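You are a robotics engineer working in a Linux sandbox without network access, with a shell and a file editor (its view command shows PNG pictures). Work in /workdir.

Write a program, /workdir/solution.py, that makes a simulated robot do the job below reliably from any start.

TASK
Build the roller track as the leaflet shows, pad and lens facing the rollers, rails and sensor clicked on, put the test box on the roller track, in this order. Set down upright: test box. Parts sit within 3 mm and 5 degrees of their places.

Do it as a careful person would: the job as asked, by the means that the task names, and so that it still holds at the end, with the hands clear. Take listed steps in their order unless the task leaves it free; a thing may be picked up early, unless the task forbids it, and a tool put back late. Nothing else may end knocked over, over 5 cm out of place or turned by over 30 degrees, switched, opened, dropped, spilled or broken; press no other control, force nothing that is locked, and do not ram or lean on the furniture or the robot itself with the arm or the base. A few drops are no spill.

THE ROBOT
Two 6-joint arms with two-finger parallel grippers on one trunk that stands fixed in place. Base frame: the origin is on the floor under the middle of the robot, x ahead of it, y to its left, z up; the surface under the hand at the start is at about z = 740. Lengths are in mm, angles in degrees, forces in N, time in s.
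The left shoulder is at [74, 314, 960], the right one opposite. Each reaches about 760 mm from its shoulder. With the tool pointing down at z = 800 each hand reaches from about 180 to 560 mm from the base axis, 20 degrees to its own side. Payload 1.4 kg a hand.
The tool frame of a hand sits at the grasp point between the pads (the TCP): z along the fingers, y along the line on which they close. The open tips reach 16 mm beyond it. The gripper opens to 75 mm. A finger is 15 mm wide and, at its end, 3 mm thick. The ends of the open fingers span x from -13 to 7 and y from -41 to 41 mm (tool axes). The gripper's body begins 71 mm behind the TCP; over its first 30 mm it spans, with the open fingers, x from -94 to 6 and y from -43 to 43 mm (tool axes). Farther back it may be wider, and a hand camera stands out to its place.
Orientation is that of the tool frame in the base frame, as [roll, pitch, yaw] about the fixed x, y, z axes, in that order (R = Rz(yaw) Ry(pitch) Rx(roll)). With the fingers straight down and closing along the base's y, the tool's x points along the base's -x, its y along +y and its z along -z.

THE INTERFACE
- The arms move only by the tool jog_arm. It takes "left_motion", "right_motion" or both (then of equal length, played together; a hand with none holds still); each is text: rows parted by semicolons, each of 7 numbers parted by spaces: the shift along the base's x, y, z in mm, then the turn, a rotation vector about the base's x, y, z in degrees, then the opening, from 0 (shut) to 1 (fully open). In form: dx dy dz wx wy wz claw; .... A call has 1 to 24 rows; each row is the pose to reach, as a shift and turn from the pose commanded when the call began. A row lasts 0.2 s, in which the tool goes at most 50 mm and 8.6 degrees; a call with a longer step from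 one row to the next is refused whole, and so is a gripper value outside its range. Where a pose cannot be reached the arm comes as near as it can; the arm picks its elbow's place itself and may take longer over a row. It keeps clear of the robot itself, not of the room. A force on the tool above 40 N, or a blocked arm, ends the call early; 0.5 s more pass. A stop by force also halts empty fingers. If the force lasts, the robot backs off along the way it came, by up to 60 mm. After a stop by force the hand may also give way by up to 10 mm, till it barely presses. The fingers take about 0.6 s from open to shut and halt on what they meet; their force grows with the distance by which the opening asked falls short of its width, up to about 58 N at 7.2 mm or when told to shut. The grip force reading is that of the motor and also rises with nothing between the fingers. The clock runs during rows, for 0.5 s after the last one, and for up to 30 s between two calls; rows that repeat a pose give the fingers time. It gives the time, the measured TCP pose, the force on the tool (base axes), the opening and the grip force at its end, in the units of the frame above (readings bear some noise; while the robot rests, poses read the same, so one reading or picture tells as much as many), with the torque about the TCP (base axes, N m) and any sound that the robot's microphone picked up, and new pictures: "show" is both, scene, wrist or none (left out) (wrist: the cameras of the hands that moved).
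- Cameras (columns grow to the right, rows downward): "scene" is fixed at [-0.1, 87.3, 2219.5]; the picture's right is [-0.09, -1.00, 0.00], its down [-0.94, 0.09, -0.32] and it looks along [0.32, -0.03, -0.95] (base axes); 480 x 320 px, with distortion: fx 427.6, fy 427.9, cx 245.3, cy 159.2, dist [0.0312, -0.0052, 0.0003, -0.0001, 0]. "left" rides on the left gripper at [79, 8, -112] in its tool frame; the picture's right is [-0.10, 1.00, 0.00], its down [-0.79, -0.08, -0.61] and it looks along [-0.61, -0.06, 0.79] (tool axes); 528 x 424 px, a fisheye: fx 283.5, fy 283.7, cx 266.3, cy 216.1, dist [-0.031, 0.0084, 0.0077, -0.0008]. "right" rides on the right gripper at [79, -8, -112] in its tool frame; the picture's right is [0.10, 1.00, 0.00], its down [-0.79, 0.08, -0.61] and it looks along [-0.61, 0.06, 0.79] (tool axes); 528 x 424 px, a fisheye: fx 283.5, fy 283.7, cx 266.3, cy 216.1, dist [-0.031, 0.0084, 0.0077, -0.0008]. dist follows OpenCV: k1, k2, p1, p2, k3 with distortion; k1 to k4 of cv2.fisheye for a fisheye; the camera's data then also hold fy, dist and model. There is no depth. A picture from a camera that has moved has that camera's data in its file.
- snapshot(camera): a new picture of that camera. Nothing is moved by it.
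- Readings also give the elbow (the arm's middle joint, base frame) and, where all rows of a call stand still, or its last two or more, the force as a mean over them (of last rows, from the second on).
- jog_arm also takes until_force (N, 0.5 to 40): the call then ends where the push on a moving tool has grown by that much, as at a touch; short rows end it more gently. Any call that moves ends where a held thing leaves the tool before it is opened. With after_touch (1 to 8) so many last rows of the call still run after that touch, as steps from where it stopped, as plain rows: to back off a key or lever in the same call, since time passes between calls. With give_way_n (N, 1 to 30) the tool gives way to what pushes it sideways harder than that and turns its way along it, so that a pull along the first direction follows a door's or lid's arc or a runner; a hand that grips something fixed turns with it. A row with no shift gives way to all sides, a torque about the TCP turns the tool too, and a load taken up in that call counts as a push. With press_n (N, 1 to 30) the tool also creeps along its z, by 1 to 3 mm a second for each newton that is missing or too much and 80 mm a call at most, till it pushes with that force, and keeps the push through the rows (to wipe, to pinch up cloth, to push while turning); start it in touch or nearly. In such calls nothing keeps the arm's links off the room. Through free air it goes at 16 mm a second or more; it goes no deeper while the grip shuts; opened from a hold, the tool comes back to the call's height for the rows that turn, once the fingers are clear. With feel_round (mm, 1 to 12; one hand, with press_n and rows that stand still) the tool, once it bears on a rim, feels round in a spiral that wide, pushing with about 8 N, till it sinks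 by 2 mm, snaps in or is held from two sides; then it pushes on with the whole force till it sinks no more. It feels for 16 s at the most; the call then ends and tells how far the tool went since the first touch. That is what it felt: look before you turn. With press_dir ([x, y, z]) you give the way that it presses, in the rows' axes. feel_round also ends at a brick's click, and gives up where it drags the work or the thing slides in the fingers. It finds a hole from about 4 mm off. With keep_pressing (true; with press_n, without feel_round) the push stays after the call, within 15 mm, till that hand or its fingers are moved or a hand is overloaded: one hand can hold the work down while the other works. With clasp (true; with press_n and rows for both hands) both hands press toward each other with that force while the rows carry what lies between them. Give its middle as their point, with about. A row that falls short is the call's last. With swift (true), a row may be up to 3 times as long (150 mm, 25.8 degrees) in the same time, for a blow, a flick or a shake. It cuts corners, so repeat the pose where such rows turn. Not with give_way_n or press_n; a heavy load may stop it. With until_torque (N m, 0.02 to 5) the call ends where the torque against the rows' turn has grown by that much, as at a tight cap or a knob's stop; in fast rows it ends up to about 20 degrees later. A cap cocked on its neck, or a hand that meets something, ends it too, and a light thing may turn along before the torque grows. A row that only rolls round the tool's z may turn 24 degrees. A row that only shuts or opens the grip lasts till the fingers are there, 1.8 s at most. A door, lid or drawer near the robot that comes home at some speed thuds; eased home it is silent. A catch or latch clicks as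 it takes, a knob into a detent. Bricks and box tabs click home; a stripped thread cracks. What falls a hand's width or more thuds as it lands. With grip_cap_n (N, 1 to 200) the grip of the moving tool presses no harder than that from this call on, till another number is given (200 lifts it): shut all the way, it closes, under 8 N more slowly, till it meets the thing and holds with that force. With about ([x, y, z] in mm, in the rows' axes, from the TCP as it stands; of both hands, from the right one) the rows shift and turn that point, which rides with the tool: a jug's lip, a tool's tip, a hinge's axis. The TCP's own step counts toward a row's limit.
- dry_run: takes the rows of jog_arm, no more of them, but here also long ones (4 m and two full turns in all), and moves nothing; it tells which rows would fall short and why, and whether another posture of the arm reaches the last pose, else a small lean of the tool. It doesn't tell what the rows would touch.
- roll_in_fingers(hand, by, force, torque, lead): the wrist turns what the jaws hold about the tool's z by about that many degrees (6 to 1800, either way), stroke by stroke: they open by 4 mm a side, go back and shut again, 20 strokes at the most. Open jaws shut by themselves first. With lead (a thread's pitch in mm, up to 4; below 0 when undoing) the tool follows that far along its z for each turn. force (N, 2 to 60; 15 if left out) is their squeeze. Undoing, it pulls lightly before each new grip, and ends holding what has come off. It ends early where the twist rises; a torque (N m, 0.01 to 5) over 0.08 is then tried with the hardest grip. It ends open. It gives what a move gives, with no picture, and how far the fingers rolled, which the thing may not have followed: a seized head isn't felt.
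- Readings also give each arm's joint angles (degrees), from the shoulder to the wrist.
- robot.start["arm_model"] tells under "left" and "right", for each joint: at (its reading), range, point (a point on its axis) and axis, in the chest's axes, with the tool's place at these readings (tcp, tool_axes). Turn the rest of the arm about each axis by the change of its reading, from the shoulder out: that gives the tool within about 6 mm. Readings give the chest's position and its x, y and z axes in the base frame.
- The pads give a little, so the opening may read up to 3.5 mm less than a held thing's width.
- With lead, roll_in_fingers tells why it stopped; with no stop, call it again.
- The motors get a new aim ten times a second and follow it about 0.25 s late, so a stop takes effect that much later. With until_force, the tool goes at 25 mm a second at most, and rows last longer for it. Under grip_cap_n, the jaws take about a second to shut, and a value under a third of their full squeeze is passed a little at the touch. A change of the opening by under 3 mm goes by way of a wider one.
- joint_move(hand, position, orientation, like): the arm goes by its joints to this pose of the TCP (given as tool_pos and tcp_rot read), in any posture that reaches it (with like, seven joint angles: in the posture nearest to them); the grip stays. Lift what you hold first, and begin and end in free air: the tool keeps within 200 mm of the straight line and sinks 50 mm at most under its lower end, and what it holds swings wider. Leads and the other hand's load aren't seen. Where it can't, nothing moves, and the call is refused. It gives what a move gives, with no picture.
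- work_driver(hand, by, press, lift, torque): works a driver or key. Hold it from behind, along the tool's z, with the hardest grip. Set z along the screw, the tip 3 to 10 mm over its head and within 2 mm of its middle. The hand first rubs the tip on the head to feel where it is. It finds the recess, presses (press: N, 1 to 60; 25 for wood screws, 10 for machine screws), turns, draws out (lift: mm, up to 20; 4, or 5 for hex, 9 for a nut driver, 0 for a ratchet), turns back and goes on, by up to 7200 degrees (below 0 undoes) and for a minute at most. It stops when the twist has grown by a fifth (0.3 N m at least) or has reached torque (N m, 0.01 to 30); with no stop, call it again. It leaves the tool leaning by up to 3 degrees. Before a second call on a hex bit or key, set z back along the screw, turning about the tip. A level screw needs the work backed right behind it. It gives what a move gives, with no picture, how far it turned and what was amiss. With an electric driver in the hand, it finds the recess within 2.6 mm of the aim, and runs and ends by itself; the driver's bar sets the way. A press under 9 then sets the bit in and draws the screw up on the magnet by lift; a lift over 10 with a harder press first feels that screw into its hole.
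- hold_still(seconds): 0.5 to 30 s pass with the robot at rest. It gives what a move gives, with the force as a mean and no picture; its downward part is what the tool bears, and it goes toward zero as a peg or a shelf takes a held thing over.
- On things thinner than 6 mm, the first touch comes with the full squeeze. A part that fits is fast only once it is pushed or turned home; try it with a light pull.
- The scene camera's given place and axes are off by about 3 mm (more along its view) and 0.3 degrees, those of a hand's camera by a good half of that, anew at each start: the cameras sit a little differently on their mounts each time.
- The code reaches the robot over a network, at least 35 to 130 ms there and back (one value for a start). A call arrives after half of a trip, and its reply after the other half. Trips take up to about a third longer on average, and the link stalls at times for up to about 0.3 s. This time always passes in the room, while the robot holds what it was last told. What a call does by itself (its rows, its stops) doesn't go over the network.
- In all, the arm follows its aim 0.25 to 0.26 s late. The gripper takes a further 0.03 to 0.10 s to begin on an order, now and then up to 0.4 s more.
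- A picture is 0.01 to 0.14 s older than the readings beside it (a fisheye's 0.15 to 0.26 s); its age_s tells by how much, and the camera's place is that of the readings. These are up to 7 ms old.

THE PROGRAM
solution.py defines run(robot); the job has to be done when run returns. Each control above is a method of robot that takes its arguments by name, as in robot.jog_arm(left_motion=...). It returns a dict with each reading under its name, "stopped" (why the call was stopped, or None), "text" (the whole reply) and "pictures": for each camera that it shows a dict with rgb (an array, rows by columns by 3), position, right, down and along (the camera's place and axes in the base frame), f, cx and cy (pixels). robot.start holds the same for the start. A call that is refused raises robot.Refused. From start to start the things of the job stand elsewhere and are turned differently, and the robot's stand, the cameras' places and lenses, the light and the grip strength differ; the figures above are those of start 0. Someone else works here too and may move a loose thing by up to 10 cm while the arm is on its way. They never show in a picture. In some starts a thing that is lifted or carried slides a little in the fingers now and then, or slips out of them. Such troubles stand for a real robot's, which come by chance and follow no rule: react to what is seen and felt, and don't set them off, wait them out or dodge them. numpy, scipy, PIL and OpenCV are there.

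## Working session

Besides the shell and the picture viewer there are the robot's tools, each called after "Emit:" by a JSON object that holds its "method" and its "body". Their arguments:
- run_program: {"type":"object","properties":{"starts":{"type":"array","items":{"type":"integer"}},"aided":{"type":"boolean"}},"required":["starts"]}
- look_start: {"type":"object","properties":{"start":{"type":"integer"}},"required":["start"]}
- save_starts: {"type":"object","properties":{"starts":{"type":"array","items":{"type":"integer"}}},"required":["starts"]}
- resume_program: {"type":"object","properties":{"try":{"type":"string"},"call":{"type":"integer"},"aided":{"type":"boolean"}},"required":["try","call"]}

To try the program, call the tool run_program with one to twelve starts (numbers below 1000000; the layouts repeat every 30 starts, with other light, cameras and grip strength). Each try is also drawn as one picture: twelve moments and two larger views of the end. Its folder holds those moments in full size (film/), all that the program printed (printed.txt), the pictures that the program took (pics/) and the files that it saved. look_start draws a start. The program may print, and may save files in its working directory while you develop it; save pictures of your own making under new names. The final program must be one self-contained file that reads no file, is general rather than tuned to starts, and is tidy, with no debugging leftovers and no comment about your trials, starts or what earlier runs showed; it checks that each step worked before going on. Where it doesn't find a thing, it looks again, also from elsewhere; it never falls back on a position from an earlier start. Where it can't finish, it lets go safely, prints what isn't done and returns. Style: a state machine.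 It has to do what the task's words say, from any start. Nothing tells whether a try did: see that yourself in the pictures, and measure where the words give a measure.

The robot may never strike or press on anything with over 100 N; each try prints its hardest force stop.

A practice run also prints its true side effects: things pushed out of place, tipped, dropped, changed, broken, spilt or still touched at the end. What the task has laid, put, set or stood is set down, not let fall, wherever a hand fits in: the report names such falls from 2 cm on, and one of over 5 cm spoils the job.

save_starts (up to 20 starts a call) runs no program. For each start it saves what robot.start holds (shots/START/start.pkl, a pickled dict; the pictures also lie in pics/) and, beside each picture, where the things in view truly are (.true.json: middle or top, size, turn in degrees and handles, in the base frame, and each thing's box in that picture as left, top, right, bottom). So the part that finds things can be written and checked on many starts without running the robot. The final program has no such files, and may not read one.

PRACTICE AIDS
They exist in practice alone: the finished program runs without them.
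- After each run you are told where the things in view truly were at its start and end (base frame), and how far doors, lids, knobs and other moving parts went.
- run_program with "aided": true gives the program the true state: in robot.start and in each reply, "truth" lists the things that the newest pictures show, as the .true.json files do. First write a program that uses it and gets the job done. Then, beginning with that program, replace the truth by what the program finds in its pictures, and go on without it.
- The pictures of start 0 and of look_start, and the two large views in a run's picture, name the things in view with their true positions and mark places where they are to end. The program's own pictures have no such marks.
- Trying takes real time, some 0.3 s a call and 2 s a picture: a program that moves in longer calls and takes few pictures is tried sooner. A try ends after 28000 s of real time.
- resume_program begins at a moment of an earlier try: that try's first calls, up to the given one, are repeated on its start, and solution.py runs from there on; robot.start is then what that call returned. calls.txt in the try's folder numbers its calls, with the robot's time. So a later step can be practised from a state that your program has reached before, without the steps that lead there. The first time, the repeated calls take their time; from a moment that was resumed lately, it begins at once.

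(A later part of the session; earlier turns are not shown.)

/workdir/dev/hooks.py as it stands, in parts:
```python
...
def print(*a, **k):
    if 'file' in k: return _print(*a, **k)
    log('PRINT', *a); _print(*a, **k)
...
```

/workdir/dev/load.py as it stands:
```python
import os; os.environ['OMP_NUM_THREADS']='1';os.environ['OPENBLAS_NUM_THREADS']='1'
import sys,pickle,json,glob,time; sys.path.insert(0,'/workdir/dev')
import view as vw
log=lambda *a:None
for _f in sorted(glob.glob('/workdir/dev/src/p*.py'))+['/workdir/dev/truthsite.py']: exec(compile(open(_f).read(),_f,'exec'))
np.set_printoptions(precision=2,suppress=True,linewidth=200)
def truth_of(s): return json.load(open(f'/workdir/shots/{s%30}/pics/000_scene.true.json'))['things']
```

```bash
cd /workdir/dev; cat src/p8_job.py hooks.py
```

```text
# ---------------------------------------------------------------------------------------------
# The job
# ---------------------------------------------------------------------------------------------

HOVER = 5.0
PATIENCE = 25
LOOKOUTS = [(420, 0), (380, -330), (380, 330), (600, -200), (600, 200), (240, -150), (240, 150), (330, -520), (330, 520)]


class Job(Worker):
    """The state machine: each state is a method that gives the next one.

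    survey -> choose -> approach -> grasp -> bring -> align -> find_seat -> push_home -> release -> verify
    -> choose ... -> review -> finish. Trouble in any state leads to recover.
    """

    def __init__(self, robot):
        super().__init__(robot)
        self.troubles = self.attempts = 0
        self.sought = self.landing = None

    def run(self):
        state = self.survey
        while state and self.troubles < PATIENCE + 5:
            try:
                state = state()
            except (Trouble, self.robot.Refused) as trouble:
                print(f'{state.__name__}: {trouble}')
                self.troubles += 1
                state = self.recover
        undone = [kind.name for kind, seats in leaflet_steps() for seat in seats if not self.site.filled(seat)]
        print('Not done: ' + ', '.join(undone) if undone else 'The track is built and the test box is on it.')

    def scene(self):
        for hand in SIDE:
            self.park(hand)
        return View(self.robot.snapshot(camera='scene')['pictures']['scene'])

    def survey(self):
        """Maps all that is not built in; what the scene camera does not show is sought with the hands."""
        site, view, before = self.site, self.scene(), self.site.things
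        site.things, site.cradle = [t for t in before if t.seat is not None or site.rests_in(site.frame, t)], None
        take_stock(site, view)
        for x, y in [holder[:2, 3] for holder in [site.cradle] if holder is not None] + LOOKOUTS:
            if site.missing() or site.frame is None:
                take_stock(site, self.look_at(np.array([x, y, TABLE]), 380))
        if site.frame is None:
            print('The frame is not found.')
            return self.finish
        for hand, arm in self.arms.items():
            if not arm.sightings.places:
                self.fix_on_frame(self.look_at(site.frame[:3, 3], 320, [hand]))
        return self.choose

    def choose(self):
        site = self.site
        kind, seats = site.open_step()
        loose = [thing for thing in site.things if thing.seat is None]
        if kind is None:
            return self.review
        if self.troubles >= PATIENCE or not any(thing.kind is kind for thing in loose):
            return self.finish
        if not all(thing.facing_known for thing in loose):
            return self.inspect
        self.move, self.attempts = None, 0
        for thing in loose:
            if self.move is None and thing.kind is not kind and (
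                    site.in_the_way(thing) or kind is RAIL and len(seats) == 2 and gets_hemmed_in(site, thing)):
                self.move, _ = plan_move(site, [thing], dict(leaflet_steps())[thing.kind][0], aside=True)
        if self.move is None:
            seat = max(seats, key=lambda s: norm((site.frame @ s)[:2, 3] - loose[0].T[:2, 3])) if kind.round else seats[0]
            self.move, _ = plan_move(site, [thing for thing in loose if thing.kind is kind], seat)
        if self.move is None:
            print(f'There is no way to place the {kind.name}.')
            return self.finish
        self.sought = self.move.thing
        return self.approach

    def inspect(self):
        """Looks at a part from close by, to tell its front from its back."""
        thing, rays = next(thing for thing in self.site.things if not thing.facing_known), []
        self.sought = thing
        while not thing.facing_known:
            if len(rays) == 4:
                raise Trouble(f'the front of the {thing.kind.name} is not seen')
            self.find(self.look_at(thing.T[:3, 3] + (0, 0, thing.kind.half[2]), 190, unlike=rays), thing)
            rays.append(self.arm.ray())
        return self.choose

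    def approach(self):
        move = self.move
        self.take_turn(move.hand)
        self.arm.claw = move.opening / FULL_OPENING
        planned = move.thing.T @ move.pick
        self.travel(backed(planned, LOOK_HEIGHT))
        view = self.arm.look()
        return self.grasp if self.still_there(view, planned, True) and not self.neighbours_moved(view) else self.choose

    def still_there(self, view, planned, wide):
        """Finds the part that is to be picked up: whether the planned grasp still fits it."""
        self.find(view, self.move.thing, wide)
        return self.move.thing.facing_known and close(planned, self.move.thing.T @ self.move.pick, 14, 6)

    def grasp(self):
        arm, move, thing = self.arm, self.move, self.move.thing
        planned = thing.T @ move.pick
        if not arm.reaches(planned):
            self.site.shunned[arm.hand].append(planned)
            self.troubles += 0.25
            return self.choose
        tips = carry(planned, grid([-7, 7], [-move.opening / 2, move.opening / 2], [16]))
        clearance = carry(thing.T, thing.kind.skin)[:, 2].max() + 9 - tips[:, 2].min()
        for _ in range(4):
            arm.move(backed(thing.T @ move.pick, clearance))
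            if not self.still_there(arm.look(), planned, False):
                arm.move(backed(arm.true(), 40))
                return self.choose
            off = untwist(inv(backed(thing.T @ move.pick, clearance)) @ arm.true())
            log('   hover', off)
            if abs(off[1]) < 0.35 * thing.kind.gap and norm(off[:3]) < 5 and norm(off[3:]) < 2.5:
                break
        for attempt in range(4):
            arm.move(thing.T @ move.pick, step=12)
            log('   down', untwist(inv(thing.T @ move.pick) @ arm.true()))
            if close(thing.T @ move.pick, arm.true(), 3 + attempt, 6):
                break
        else:
            raise Trouble('the fingers are held up above the part')
        arm.set_opening(0, grip_cap_n=thing.kind.squeeze)
        self.check_grip()
        self.held = inv(move.grasp)
        arm.move(raised(arm.true(), LOOK_HEIGHT), step=20)
        self.check_grip()
        return self.bring

    def bring(self):
        """Carries the part to its place. If it has slid in the fingers, the end of the move is planned anew."""
        move = self.move
        self.travel(self.tool_for(move.thing.kind.entry + 35), 0.8)
        self.check_grip()
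        self.measure(wide=True)
        if close(inv(move.grasp), self.held, 6, 4):
            return self.align
        self.move = plan_ending(self.site, move, self.held, move.seat) or move
        return self.align if close(self.move.place, move.place, 20, 15) else self.bring

    def measure(self, wide=False):
        """Looks at the held part and at what it is to go into; gives its feet's offsets from their places."""
        site, move, view = self.site, self.move, self.arm.look()
        self.check_grip()
        self.find_in_hand(view, wide)
        if move.seat is not None or site.rests_in(site.frame, Thing(move.thing.kind, move.rest)):
            self.fix_on_frame(view, wide)
        elif move.thing.kind.round:
            before = inv(site.cradle)
            self.find_cradle(view)
            move.place, move.rest = site.cradle @ before @ move.place, site.cradle @ before @ move.rest
        part, feet = self.arm.true() @ self.held, move.thing.kind.feet
        off = (carry(part, feet) - carry(move.place, feet)) @ move.rest[:3, :3]
        log('   feet', *off, 'turn', difference(move.place, part)[3:] @ move.rest[:3, :3])
        return off

    def tool_for(self, height):
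        """The pose of the tool that has the held part at a height over its place."""
        return raised(self.move.place, height) @ inv(self.held)

    def align(self):
        arm, move, kind = self.arm, self.move, self.move.thing.kind
        if move.seat is None and not kind.round:
            return self.set_down
        for _ in range(4):
            arm.move(self.tool_for(kind.entry + HOVER), 12)
            off = self.measure() - (0, 0, kind.entry + HOVER)
            if np.abs(off[:, :2]).max() < 2.5 and np.abs(off[:, 2]).max() < 4.5:
                break
        self.landing = raised(arm.aim_for(self.tool_for(0), friction=not kind.click), kind.entry) @ self.held
        arm.snaps = 0
        return self.find_seat if kind.click else self.push_home

    def rub(self, rows, size, depths, forces):
        """Wiggles the part about the pose landing, with the depth and the push going from one value to another.

        Then it corrects landing by the error that the arm is seen to make, and gives the offsets of the feet.
        """
        kind, held = self.move.thing.kind, self.held
        k, fraction = np.arange(rows), np.linspace(0, 1, rows)
        waves = np.c_[np.sin(3 * np.pi * fraction if kind.click else 1.4 * k), np.sin(1.4 * k), np.sin(0.85 * k)]
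        waves = np.vstack([waves * size * kind.wiggle, np.zeros((2, 3))])
        depth, force = (np.interp(np.r_[fraction, 1, 1], (0, 0.8), values) for values in (depths, forces))
        shifts = np.c_[waves[:, :2], -depth] @ self.move.rest[:3, :3].T
        aims = displaced(self.landing, np.c_[shifts, waves[:, 2:] * (0, 0, 1)]) @ inv(held)
        self.arm.play(np.array([self.arm.loaded(aim, push) for aim, push in zip(aims, force)]))
        off = self.measure()
        self.landing = displaced(self.landing, difference(self.arm.true() @ held, self.move.place) * (1, 1, 0, 0, 0, 1))
        return off

    def ease_off(self, height):
        self.arm.aim_at(raised(self.landing, height) @ inv(self.held))

    def find_seat(self):
        """Rubs a part over its pins with a light push till it drops onto them."""
        move, entry = self.move, self.move.thing.kind.entry
        for _ in range(5):
            off = self.rub(22, 1, (0, 0), (1, 3.5))
            if off[:, 2].min() < entry - 4 and np.abs(off[:, :2]).max() > 5:
                break
            if off[:, 2].max() < entry - 4.5:
                return self.push_home if close(move.place, move.rest, 5, 2) else self.release
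            self.ease_off(HOVER * (off[:, 2].min() > entry - 3))
        raise Trouble(f'the {move.thing.kind.name} does not find its pins')

    def push_home(self):
        arm, kind = self.arm, self.move.thing.kind
        depth = kind.entry * kind.click
        for attempt, force in enumerate((5, 8, 12, 16, 20) if kind is not BOX else (2, 2, 3, 3, 4)):
            off, depth = self.rub(8, 0.3 if kind.click else 1, (depth, kind.entry), (force - 4, force)), kind.entry
            if arm.snaps if kind.click else off[:, 2].max() < 3 and np.abs(off[:, :2].mean(0)).max() < 1.4 + 0.2 * attempt:
                return self.release
            if not kind.click and kind is not BOX and off[:, 2].max() > kind.entry - 4:
                self.ease_off(HOVER)
                depth = 0
        if kind.click:
            return self.release
        raise Trouble(f'the {kind.name} does not go home')

    def set_down(self):
        """Stands a part on the table."""
        self.arm.move(self.tool_for(12), 12)
        self.arm.aim_at(self.arm.loaded(self.arm.aim_for(self.tool_for(-2)), 3), 6)
        return self.release

    def release(self):
        arm, move = self.arm, self.move
        arm.aim_at(raised(arm.aim_for(arm.true()), -3))
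        move.thing.T, self.held = move.rest, None
        arm.set_opening(move.opening)
        arm.move(backed(arm.true(), LOOK_HEIGHT), step=20)
        return self.press_home if move.seat is not None and move.thing.kind.click and not arm.snaps else self.verify

    def press_home(self):
        """Presses with the shut fingertips on a part that is on its pins but has not clicked."""
        arm, move = self.arm, self.move
        top = carry(move.rest, (move.grasp[0, 3], 0, move.thing.kind.half[2]))
        tool = pose(top, (move.place @ move.grasp)[:3, :3]) @ pose((0, 0, -18))
        arm.set_opening(0, grip_cap_n=10)
        for _ in range(2):
            arm.move(raised(tool, 22), 12)
            self.fix_on_frame(arm.look())
        aim = arm.aim_for(tool)
        for force in (4, 8, 12, 16, 20, 24):
            if not arm.snaps:
                arm.aim_at(arm.loaded(aim, force), 6)
                log('   press', force, difference(tool, arm.true()))
        arm.aim_at(aim)
        arm.move(raised(tool, 30))
        arm.claw = move.opening / FULL_OPENING
        arm.move(backed(move.place @ move.grasp, LOOK_HEIGHT))
        return self.verify

    def verify(self):
        """Looks at the part that was let go. One that is not in its place stays loose and is picked up again."""
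        self.find(self.arm.look(), self.move.thing)
        return self.judge

    def judge(self):
        move, thing = self.move, self.move.thing
        off = carry(thing.T, thing.kind.feet) - carry(move.rest, thing.kind.feet)
        log('seated', untwist(inv(move.rest) @ thing.T))
        if move.seat is None:
            return self.choose
        if thing.kind.click and self.arm.snaps or norm(off[:, :2].mean(0)) < 2.4 + 0.3 * thing.misses and np.abs(off[:, 2]).max() < 4:
            thing.seat, thing.T = move.seat, pose((*off[:, :2].mean(0), 0)) @ self.site.frame @ move.seat
        else:
            print(f'The {thing.kind.name} is not in its place.')
            thing.misses += 1
            self.troubles += 1
        return self.choose

    def recover(self):
        arm = self.arm
        if self.load() and self.gripping():
            self.attempts += 1
            arm.move(raised(arm.true(), 45), 8)
            if self.attempts % 3 == 0 or self.troubles >= PATIENCE:
                self.move.thing.misses += 1
                self.site.shunned[arm.hand].append(self.move.place @ self.move.grasp)
                self.move = plan_ending(self.site, self.move, self.held) or self.move
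            return self.bring
        self.held = None
        if self.move and self.move.hand == arm.hand and not arm.parked:
            self.site.shunned[arm.hand].append(self.move.thing.T @ self.move.pick)
            arm.set_opening(max(self.move.opening, arm.opening))
            arm.move(backed(arm.true(), 50))
        return self.finish if self.troubles >= PATIENCE else self.look_again if self.sought else self.survey

    def look_again(self):
        """Seeks the part in hand at its last place from two other sides, before all is mapped anew."""
        thing, rays, self.sought = self.sought, [self.arm.ray()], None
        for distance in (240, 300):
            view = self.look_at(thing.T[:3, 3], distance, unlike=rays)
            rays.append(self.arm.ray())
            try:
                self.find(view, thing)
            except Trouble:
                continue
            return self.judge if self.move and self.move.thing is thing and close(self.move.rest, thing.T, 25, 25) else self.choose
        self.site.things.remove(thing)
        return self.survey

    def review(self):
        """With the hands clear, checks in the scene picture that the coloured parts are still in their places."""
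        view = self.scene()
        seen, _ = fit_on_table(view, self.site.model(self.site.frame)[0], [self.site.frame])
        view.T = self.site.frame @ inv(seen) @ view.T
        for thing in self.site.things:
            if thing.kind is not ROLLER and colour_share(view, thing.kind, thing.T, self.hiders(view, [thing])) < 0.2:
                thing.seat, self.sought = None, thing
                raise Trouble(f'the {thing.kind.name} has left its place')

    def finish(self):
        for hand in SIDE:
            self.park(hand)


def run(robot):
    Job(robot).run()


# ======================= development hooks (not in the final program) =======================
import pickle, time, traceback, os, json
np.set_printoptions(precision=1, suppress=True, linewidth=220)
_LOG = open('log.txt', 'w') if os.path.basename(os.path.dirname(os.getcwd())) == 'runs' else open(os.devnull, 'w')
_S = dict(clock=0, call=0, pics=[], fits=[], t0=time.time(), sight=[], truth=None)
def log(*a):
    print('%5.0f %4.0fs c%d p%d' % (_S['clock'], time.time() - _S['t0'], _S['call'], len(_S['pics']) - 1), *a, file=_LOG, flush=True)
_print = print
def print(*a, **k):
    if 'file' in k: return _print(*a, **k)
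    log('PRINT', *a); _print(*a, **k)
class _Spy:
    def __init__(s, r): s._r = r; s.start = r.start; s.Refused = r.Refused
    def __getattr__(s, n):
        f = getattr(s._r, n)
        def g(**k):
            r = f(**k); _S['call'] += 1; _S['clock'] = r.get('clock', _S['clock'])
            if 'truth' in r:
                _S['truth'] = r['truth']
            if n == 'snapshot': _S['pics'].append(dict(cam=k['camera'], pic=r['pictures'][k['camera']], fits=[], truth=r.get('truth'), step=_S.get('state')))
            extra = [l for l in r['text'].split('\n') if not l.startswith(('left', 'right', 'chest', 'clock', 'stops so')) and n == 'jog_arm' or l.startswith('heard')]
            _S['last'] = r
            if extra or r.get('stopped'): log('REPLY', r.get('stopped'), extra)
            return r
        return g
def _state():
    j = _S['job']; s = j.site; m = j.move
    return dict(frame=s.frame, cradle=s.cradle, leaflet=s.leaflet, things=[(t.kind.name, t.T, t.seat) for t in s.things], held=j.held, target=m and s.things.index(m.thing) if m and m.thing in s.things else None, place=m and m.place)
_init = Job.__init__
def _init2(self, robot): _S['job'] = self; _init(self, robot)
Job.__init__ = _init2
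_look = Arm.look
def _look2(self):
    v = _look(self); _S['pics'][-1].update(free=np.packbits(v.free), T=v.T, read=self.read, aim=self.aim, opening=self.opening, mount=self.mount, state=_state()); return v
Arm.look = _look2
_anchor = Arm.anchor
def _anchor2(self, view, T):
    _S['pics'][-1].update(T0=view.T, T=T); _anchor(self, view, T)
Arm.anchor = _anchor2
_best = best_fit
def best_fit(view, shape, starts, expected, about, spread, others=(), **k):
    f = _best(view, shape, starts, expected, about, spread, others, **k)
    d = untwist(inv(about) @ f.M @ inv(expected) @ about)
    if _S['pics']:
        P, uv, n = visible_edges(view, shape, f.M, others)
        w = soft_match(*edges_near(view, uv, n, 3), .7)[1] if len(P) else np.zeros(0)
        _S['pics'][-1]['fits'].append(dict(uv=uv.astype('f4'), w=w.astype('f4'), M=f.M, expected=expected))
    log('      fit n%d %.2f of %d' % (len(shape.points), f.share, f.count), d)
    return f
for _n in [n for n in 'survey choose inspect approach grasp bring align find_seat push_home set_down release recover finish verify press_home review put_by give_up look_again judge'.split() if hasattr(Job, n)]:
    def _w(f):
        def g(self):
            m = self.move; _S['state'] = f.__name__
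            log('STATE', f.__name__, *((m.thing.kind.name, m.hand, 'seat' if m.seat is not None else 'via', m.thing.T[:3, 3], m.place[:3, 3], 'tool', (m.thing.T@m.pick)[:3, 2], (m.place@m.grasp)[:3, 2], 'grasp', m.grasp[:3, 3], m.grasp[:3, 2]) if f.__name__ == 'approach' else ()))
            return f(self)
        g.__name__ = f.__name__
        return g
    setattr(Job, _n, _w(getattr(Job, _n)))
_run = run
def run(robot):
    cv2.setNumThreads(1); _S['start'] = int(os.getcwd().split('start')[-1].split('_')[0]); _S['truth'] = robot.start.get('truth')
    try: _run(_Spy(robot))
    except Exception: log('CRASH', traceback.format_exc()); _print('CRASH')
    log('END')
    pickle.dump(_S['pics'], open('pics.pkl', 'wb'))
```

```bash
cd /workdir/dev; cat lg.sh; grep -n "PRINT\|REPLY.*stop" ../runs/014_start17/log.txt | cut -c1-220 | head -24; echo; for s in 8 22 20 3 0 4 10 17; do echo "== $s"; grep -h "left the tool\|MOVED" ../runs/014_start$s/log.txt | cut -c1-200 | head -3; done
```

```text
#!/bin/bash
# lg.sh RUN_START pattern before after [nth]
f=/workdir/runs/${1%_*}_start${1#*_}/log.txt
n=$(grep -n -- "$2" $f | sed -n "${5:-1}p" | cut -d: -f1)
sed -n "$((n-$3>0?n-$3:1)),$((n+$4))p" $f | sed -E 's/^ *([0-9]+) +[0-9]+s (c[0-9]+) /\1 \2 /; s/STATE //; s/; the commanded pose is now the measured one//g; s/REPLY (.*) \[.stopped.*/REPLY \1/' | tr -s ' ' | grep -vE "${X:-zzzz}" | cut -c1-${W:-170}
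117:  109  186s c50 p16 REPLY stopped in row 10 (left hand): the arm was blocked; the commanded pose is now the measured one ['stops so far: 1', 'stopped in row 10 (left hand): the arm was blocked; the commanded pose is 
118:  109  186s c50 p16 PRINT push_home: the left arm stopped: stopped in row 10 (left hand): the arm was blocked; the commanded pose is now the measured one
120:  111  189s c51 p16 REPLY None ['stops so far: 1']
122:  112  190s c52 p16 REPLY None ['stops so far: 1']
128:  115  198s c54 p17 REPLY None ['stops so far: 1']
133:  116  202s c56 p18 REPLY None ['stops so far: 1']
139:  120  208s c58 p19 REPLY None ['stops so far: 1']
144:  121  213s c60 p20 REPLY None ['stops so far: 1']
145:  124  216s c61 p20 REPLY None ['stops so far: 1']
150:  126  221s c63 p21 REPLY None ['stops so far: 1']
151:  126  222s c63 p21 PRINT push_home: row 1 steps farther than a row can; nothing moved
153:  128  225s c64 p21 REPLY None ['stops so far: 1']
155:  129  226s c65 p21 REPLY None ['stops so far: 1']
161:  132  233s c67 p22 REPLY None ['stops so far: 1']
166:  133  237s c69 p23 REPLY None ['stops so far: 1']
171:  134  242s c71 p24 REPLY None ['stops so far: 1']
176:  136  247s c73 p25 REPLY None ['stops so far: 1']
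182:  139  255s c75 p26 REPLY None ['stops so far: 1']
187:  142  262s c77 p27 REPLY None ['stops so far: 1']
192:  145  275s c79 p28 REPLY stopped in row 10 (left hand): the arm was blocked; the commanded pose is now the measured one ['stops so far: 2', 'stopped in row 10 (left hand): the arm was blocked; the commanded pose is 
193:  145  275s c79 p28 PRINT push_home: the left arm stopped: stopped in row 10 (left hand): the arm was blocked; the commanded pose is now the measured one
195:  147  279s c80 p28 REPLY None ['stops so far: 2']
197:  150  282s c81 p28 REPLY None ['stops so far: 2']
203:  152  291s c83 p29 REPLY None ['stops so far: 2']

== 8
== 22
== 20
== 3
  471  870s c266 p92 REPLY stopped in row 5 (right hand): the held thing left the tool; the commanded pose is now the measured one ['stopped in row 5 (right hand): the held thing left the tool; the co
  471  870s c266 p92 PRINT grasp: the right arm stopped: stopped in row 5 (right hand): the held thing left the tool; the commanded pose is now the measured one
== 0
== 4
== 10
== 17
```

```bash
cd /workdir/dev; X="fit n|colour" ./lg.sh 014_17 "arm was blocked" 22 14; for s in 8 22 20 3 0 4 10 17; do echo "== $s"; grep -h "PRINT" ../runs/014_start$s/log.txt | cut -c1-130 | head -4; done
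```

```text
87 c38 p12 hover [-0.5 -0. 0.4 -0. -0.1 0.1]
90 c39 p12 down [ 1.7 -0.3 0.5 0. -0.1 -0.1]
93 c41 p12 bring
97 c43 p13 feet [-1.3 3.1 41.9] [-3.3 3.1 42.4] turn [0.2 1.6 0.9]
97 c43 p13 align
99 c45 p14 feet [ 1.9 0.3 21.7] [ 1. 0.3 21.3] turn [-0.2 0.2 0.4]
99 c45 p14 push_home
102 c47 p15 feet [ 2.6 2.1 -3.1] [ 1.6 2.1 -1.1] turn [ 0.8 -0.7 0.4]
106 c49 p16 feet [ 2.4 2. -3. ] [ 1. 2. -0.8] turn [ 0.9 -1.5 0.6]
109 c50 p16 REPLY stopped in row 10 (left hand): the arm was blocked ['stops so far: 1', 'stopped in row 10 (left hand): the arm was blocked']
109 c50 p16 PRINT push_home: the left arm stopped: stopped in row 10 (left hand): the arm was blocked
109 c50 p16 recover
111 c51 p16 REPLY None ['stops so far: 1']
111 c51 p16 bring
112 c52 p16 REPLY None ['stops so far: 1']
112 c53 p17 feet [-7.3 -2.2 44.9] [-7.7 -2.2 43.2] turn [-0.8 2. 0.1]
112 c53 p17 align
115 c54 p17 REPLY None ['stops so far: 1']
== 8
  258  465s c152 p52 PRINT push_home: row 1 steps farther than a row can; nothing moved
  482  902s c296 p105 PRINT The track is built and the test box is on it.
== 22
  453  859s c260 p90 PRINT push_home: the right arm stopped: stopped in row 10 (right hand): the arm was blocked; the commanded po
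  470  895s c273 p96 PRINT find_seat: the photo sensor does not find its pins
  541 1010s c324 p116 PRINT The track is built and the test box is on it.
== 20
  457  849s c270 p92 PRINT find_seat: the photo sensor does not find its pins
  501  908s c290 p99 PRINT find_seat: the photo sensor does not find its pins
  544  969s c310 p106 PRINT find_seat: the photo sensor does not find its pins
  662 1157s c382 p129 PRINT The track is built and the test box is on it.
== 3
  194  360s c106 p39 PRINT push_home: the track roller does not go home
  471  870s c266 p92 PRINT grasp: the right arm stopped: stopped in row 5 (right hand): the held thing left the tool; the commande
  519  950s c298 p104 PRINT The track is built and the test box is on it.
== 0
  173  302s c96 p33 PRINT approach: the track roller is not where it should be
  365  638s c212 p72 PRINT grasp: the grip is 0.3 mm wide, not 18
  499  887s c293 p102 PRINT The track is built and the test box is on it.
== 4
  347  656s c209 p72 PRINT grasp: the grip is 0.2 mm wide, not 14
  379  706s c223 p78 PRINT approach: the guide rail is not where it was
  414  765s c237 p84 PRINT approach: the guide rail is not where it was
  447  827s c251 p90 PRINT approach: the guide rail is not where it was
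== 10
  143  255s c80 p28 PRINT approach: the cradle is not where it was
  146  257s c82 p28 PRINT recover: the left arm stopped: out of reach
  148  259s c84 p28 PRINT recover: the left arm stopped: out of reach
  150  262s c86 p28 PRINT recover: the left arm stopped: out of reach
== 17
  109  186s c50 p16 PRINT push_home: the left arm stopped: stopped in row 10 (left hand): the arm was blocked; the commanded pose 
  126  222s c63 p21 PRINT push_home: row 1 steps farther than a row can; nothing moved
  145  275s c79 p28 PRINT push_home: the left arm stopped: stopped in row 10 (left hand): the arm was blocked; the commanded pose 
  162  317s c90 p32 PRINT push_home: row 1 steps farther than a row can; nothing moved
```

```bash
cd /workdir; cat > solution.py <<'E'
def run(robot):
    keep=lambda r:print(' | '.join(l for l in r['text'].split('\n') if not l.startswith(('left_joint','right_joint','left_elbow','right_elbow','chest','left_','right_grip','right_wrist_','right joints','stops so')))[:500])
    still=lambda n:';'.join(['0 0 0 0 0 0 0']*n)
    keep(robot.jog_arm(right_motion=still(2), press_n=8, press_dir=[0,0,-1], feel_round=6))
    keep(robot.jog_arm(right_motion=still(10), press_n=12, press_dir=[0,0,-1]))
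    keep(robot.jog_arm(right_motion=still(3)))
    keep(robot.jog_arm(right_motion=still(15), press_n=25, press_dir=[0,0,-1]))
    keep(robot.hold_still(seconds=1))
    keep(robot.jog_arm(right_motion='0 0 0 0 0 0 0.6;0 0 0 0 0 0 0.6;0 0 0 0 0 0 0.6;0 0 0 0 0 0 0.6'))
    keep(robot.jog_arm(right_motion='0 0 30 0 0 0 0.6;0 0 60 0 0 0 0.6;0 0 90 0 0 0 0.6'))
    keep(robot.joint_move(hand='right',position=[540,0,940],orientation=[179.6,-33.3,89]))
    keep(robot.jog_arm(right_motion='0 0 0 0 0 0 0.6;0 0 0 0 0 0 0.6'))
    keep(robot.jog_arm(right_motion='-20 0 20 0 0 0 0.6;-20 0 20 0 0 0 0.6'))
    keep(robot.jog_arm(right_motion='20 0 -20 0 0 0 0.6;20 0 -20 0 0 0 0.6'))
E
```

```text
(no output)
```

Emit:
{"method": "resume_program", "body": {"try": "014_start20", "call": 255}}

```text
start 20: the program ran to its end; ended at 437 s after 11 calls; force stops 0; side effects: none; picture: runs/016_start20/film.png
truly, at the start (base frame, mm): track roller middle [298.0, 452.0, 766.0], turned 155.0 degrees; track roller middle [336.0, 434.0, 766.0], turned 155.0 degrees; track roller middle [412.0, 398.0, 766.0], turned 155.0 degrees; track roller middle [450.0, 381.0, 766.0], turned 155.0 degrees; track roller middle [489.0, 363.0, 766.0], turned 155.0 degrees; brake roller middle [374.0, 416.0, 766.0], turned 155.0 degrees; track roller middle [527.0, 345.0, 766.0], turned 155.0 degrees; end stop middle [445.0, -366.0, 771.0], turned 127.0 degrees; guide rail middle [227.0, 69.0, 753.0], turned 92.0 degrees; guide rail middle [290.0, 92.0, 753.0], turned -100.0 degrees; photo sensor middle [262.0, -323.0, 765.0], turned 90.0 degrees; test box middle [433.0, -242.0, 775.0], turned 170.0 degrees; roller track top [455.0, 59.0, 796.0], turned -90.0 degrees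; roller cradle middle [412.0, 399.0, 754.0], turned -115.0 degrees
truly, at the end (base frame, mm): track roller middle [454.0, -67.0, 784.0], turned -90.0 degrees; track roller middle [454.0, 17.0, 784.0], turned 90.0 degrees; track roller middle [454.0, 59.0, 784.0], turned 90.0 degrees; track roller middle [454.0, 101.0, 784.0], turned 90.0 degrees; track roller middle [455.0, 143.0, 784.0], turned 90.0 degrees; brake roller middle [454.0, -25.0, 784.0], turned 90.0 degrees; track roller middle [454.0, 185.0, 784.0], turned 90.0 degrees; end stop middle [455.0, -100.0, 799.0], turned -90.0 degrees; guide rail middle [388.0, 59.0, 811.0], turned 90.0 degrees; guide rail middle [522.0, 59.0, 811.0], turned -90.0 degrees; photo sensor middle [555.0, -4.0, 824.0], turned -91.0 degrees; test box middle [433.0, -242.0, 775.0], turned 170.0 degrees; roller track top [455.0, 59.0, 796.0], turned -90.0 degrees; leaflet middle [792.0, 1.0, 873.0], turned -80.0 degrees; roller cradle middle [413.0, 398.0, 754.0], turned -115.0 degrees
clock: 421.4 | right_tool_pos: [553.9, 3.6, 843.2] | right_tcp_rot: [179.8, -33.0, 89.1] | right_mean force: [-1.91, -1.1, 4.13] | the right tool went since the first touch: [-0.3, 1.1, -0.8] | heard: snap | stopped in row 2 (right hand): it sank and bears again, or is held from two sides; the commanded pose is now the measured one
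clock: 424.0 | right_tool_pos: [553.5, 4.2, 841.2] | right_tcp_rot: [179.7, -34.0, 89.2] | right_mean force: [-0.08, -1.73, 7.57]
clock: 425.1 | right_tool_pos: [553.6, 4.2, 841.4] | right_tcp_rot: [179.7, -34.1, 89.2] | right_mean force: [-2.54, -2.91, 7.8]
clock: 428.7 | right_tool_pos: [553.9, 5.0, 837.3] | right_tcp_rot: [-179.8, -35.6, 89.1] | right_mean force: [-10.19, -7.36, 18.57]
clock: 430.3 | right_tool_pos: [553.9, 5.0, 837.3] | right_tcp_rot: [-179.8, -35.6, 89.1] | right_mean force: [-12.93, -7.93, 22.59]
clock: 431.9 | right_tool_pos: [570.6, 4.6, 842.3] | right_tcp_rot: [176.0, -36.8, 90.0] | right_mean force: [-4.57, -5.95, 20.95] | heard: pop
clock: 433.1 | right_tool_pos: [552.1, 1.4, 841.1] | right_tcp_rot: [-178.9, -32.8, 87.8]
clock: 433.9 | right_tool_pos: [541.0, -1.1, 939.0] | right_tcp_rot: [179.4, -33.3, 89.1]
clock: 434.9 | right_tool_pos: [541.1, -1.1, 939.8] | right_tcp_rot: [179.4, -33.3, 89.1] | right_mean force: [-3.21, -0.96, -0.83]
clock: 435.9 | right_tool_pos: [519.0, -0.3, 957.7] | right_tcp_rot: [-180.0, -33.2, 89.0]
clock: 436.9 | right_tool_pos: [538.2, 2.3, 940.4] | right_tcp_rot: [179.3, -33.3, 89.4]
```

```bash
cd /workdir/dev; cat ed.py; cat tplan.py; cat thand.py; cat pp.py
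```

```text
def edit(p,*pairs):
    p='/workdir/dev/'+p if p.endswith('.py') else __import__('glob').glob(f'/workdir/dev/src/{p}_*.py')[0]
    s=open(p).read()
    for pair in pairs:
        if len(pair)==2:
            a,b=pair; assert s.count(a)>=1,(p,a); s=s.replace(a,b)
        else:
            a,z,b=pair; i=s.index(a); j=s.index(z,i+1) if z else len(s); s=s[:i]+b+s[j:]
    open(p,'w').write(s)
import load
from load import *
if os.environ.get('V'): load.log=print
for s in map(int,sys.argv[1:]) if sys.argv[1:] else range(30):
    site=site_from_truth(truth_of(s),s); out=[];t0=time.time()
    for n in range(30):
        kind,seats=site.open_step()
        if kind is None: break
        way=[t for t in site.things if t.seat is None and t.kind is not kind and (site.in_the_way(t) or kind is RAIL and len(seats)==2 and gets_hemmed_in(site,t))]
        if way: m,c=plan_move(site,way[:1],[x for k,x in leaflet_steps() if k is way[0].kind][0][0],True)
        else:
            seat=max(seats,key=lambda x:norm((site.frame@x)[:2,3]-site.cradle[:2,3])) if kind.round else seats[0]
            m,c=plan_move(site,[t for t in site.things if t.kind is kind and t.seat is None],seat)
        if m is None:
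            out.append('FAIL:'+kind.name); t=[t for t in site.things if t.kind is kind and t.seat is None][0]; t.seat=seat;t.T=site.frame@seat; continue
        le=lambda T:'%d%s'%(round(np.degrees(np.arccos(min(1,-T[2,2])))),'t%d'%round(np.degrees(np.arcsin(abs(T[2,1])))) if abs(T[2,1])>.05 else '')
        if c>14 or not m.thing.kind.round: out.append('%s%s%s%d(%s/%s)'%(m.thing.kind.name.split()[-1][:3] if m.thing.kind is not BRAKE else 'brk',m.hand[0].upper(),'' if m.seat is not None else '>',c,le(m.thing.T@m.pick),le(m.place@m.grasp)))
        m.thing.seat=m.seat; m.thing.T=site.frame@m.seat if m.seat is not None else m.rest
        if m.thing.kind.round: m.thing.T=flat(*m.thing.T[:2,3],np.degrees(np.arctan2(-m.thing.T[0,1],m.thing.T[1,1])),m.thing.T[2,3])
    print(s,n,'%.0fs'%(time.time()-t0),' '.join(out),flush=True)
from load import *
def view_of(p):
    v=View(p['pic']); v.T=p['T']; v.free=np.unpackbits(p['free'])[:v.free.size].reshape(v.free.shape); return v
def site_of(s):
    site=Site(); site.frame,site.cradle,site.leaflet=s['frame'],s['cradle'],s['leaflet']; site.things=[Thing(KINDS[n],T,seat) for n,T,seat in s['things']]; return site
if __name__=='__main__':
  name=sys.argv[1]
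  for r in sys.argv[2:]:
    n,st=r.split('_'); P=pickle.load(open(f'/workdir/runs/{n}_start{st}/pics.pkl','rb')); first=None
    fr=[o for o in truth_of(int(st)) if o['name']=='roller track'][0]; F=flat(*fr['top'][:2],-90)
    for i,p in enumerate(P):
        s=p.get('state')
        if not s or s['held'] is None: first=None; continue
        if name not in s['things'][s['target']][0] or 'T0' not in p: continue
        k=KINDS[s['things'][s['target']][0]]; site=site_of(s); th=site.things[s['target']]
        if first is None: first=s['held']; held={}; cnt=0; print(r,i,'grasp z',inv(first)[:3,2],'y',inv(first)[:3,1])
        cnt+=1
        if cnt>4: continue
        v=view_of(p); about=inv(p['mount']); tool=F@inv(s['frame'])@p['T']@about
        c=[np.array(o['centre']) for o in p['truth'] if o['name']==k.name]
        if not c: continue
        c=min(c,key=lambda c:norm(c-(tool@first)[:3,3]))
        others=[(site.model(site.frame,th)[0],inv(v.T)@site.frame)]
        err=lambda H:((tool@H)[:3,3]-c)@F[:3,:3]
        out=[err(first)]
        for j,sp in enumerate([(1,1,1,.5,.8,.5),(5,1.5,5,.5,5,.5)]):
            f=refine(v,k.shape,about@held.get(j,first),about@first,about,sp,others); held[j]=p['mount']@f.M
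            out+=['|',err(held[j]),'%.1f %.2f'%(untwist(held[j]@inv(first))[4],f.share)]
        np.set_printoptions(precision=1,sign=' '); print('  ',i,*out)
# pp.py run:pic[:colour] ... raw|overlay|colour map, env S scale, C crop (in rotated picture)
from load import *
s=float(os.environ.get('S',1)); crop=eval(os.environ.get('C','None')); ims=[]; cache={}
for a in sys.argv[1:]:
    r,i,*c=a.split(':'); n,st=r.split('_')
    if r not in cache: cache[r]=pickle.load(open(f'/workdir/runs/{n}_start{st}/pics.pkl','rb'))
    p=cache[r][int(i)]; im=p['pic']['rgb']
    if c and c[0]!='raw':
        v=View(p['pic'])
        if 'T' in p: v.T=p['T']; v.free=np.unpackbits(p['free'])[:v.free.size].reshape(v.free.shape)
        im=np.dstack([colours(v)[k]*255 for k in (c*3)[:3]]).astype('u1')
    im=cv2.resize(im,None,fx=s,fy=s,interpolation=cv2.INTER_CUBIC)
    if not c:
      for k,f in enumerate(p['fits'][-int(os.environ.get('N',3)):]):
        for uv,w in zip(f['uv'],f['w']):
            cv2.circle(im,tuple(np.rint(((uv+.5)*s-.5)*16).astype(int).tolist()),10,((0,255,0),(0,255,255),(255,255,0))[k%3] if w>.5 else (255,0,0),-1,cv2.LINE_AA,4)
    if p['cam']!='scene': im=im[::-1,::-1]
    if crop: im=im[int(crop[1]*s):int(crop[3]*s),int(crop[0]*s):int(crop[2]*s)]
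    im=np.ascontiguousarray(im); cv2.putText(im,a,(4,16),0,.55,(255,0,255),2); ims.append(im)
H=max(i.shape[0] for i in ims);W=max(i.shape[1] for i in ims)
ims=[np.pad(i,((0,H-i.shape[0]),(0,W-i.shape[1]),(0,0))) for i in ims]
vw.save('/tmp/a.png',vw.grid(ims,min(len(ims),max(1,1600//W))))
```

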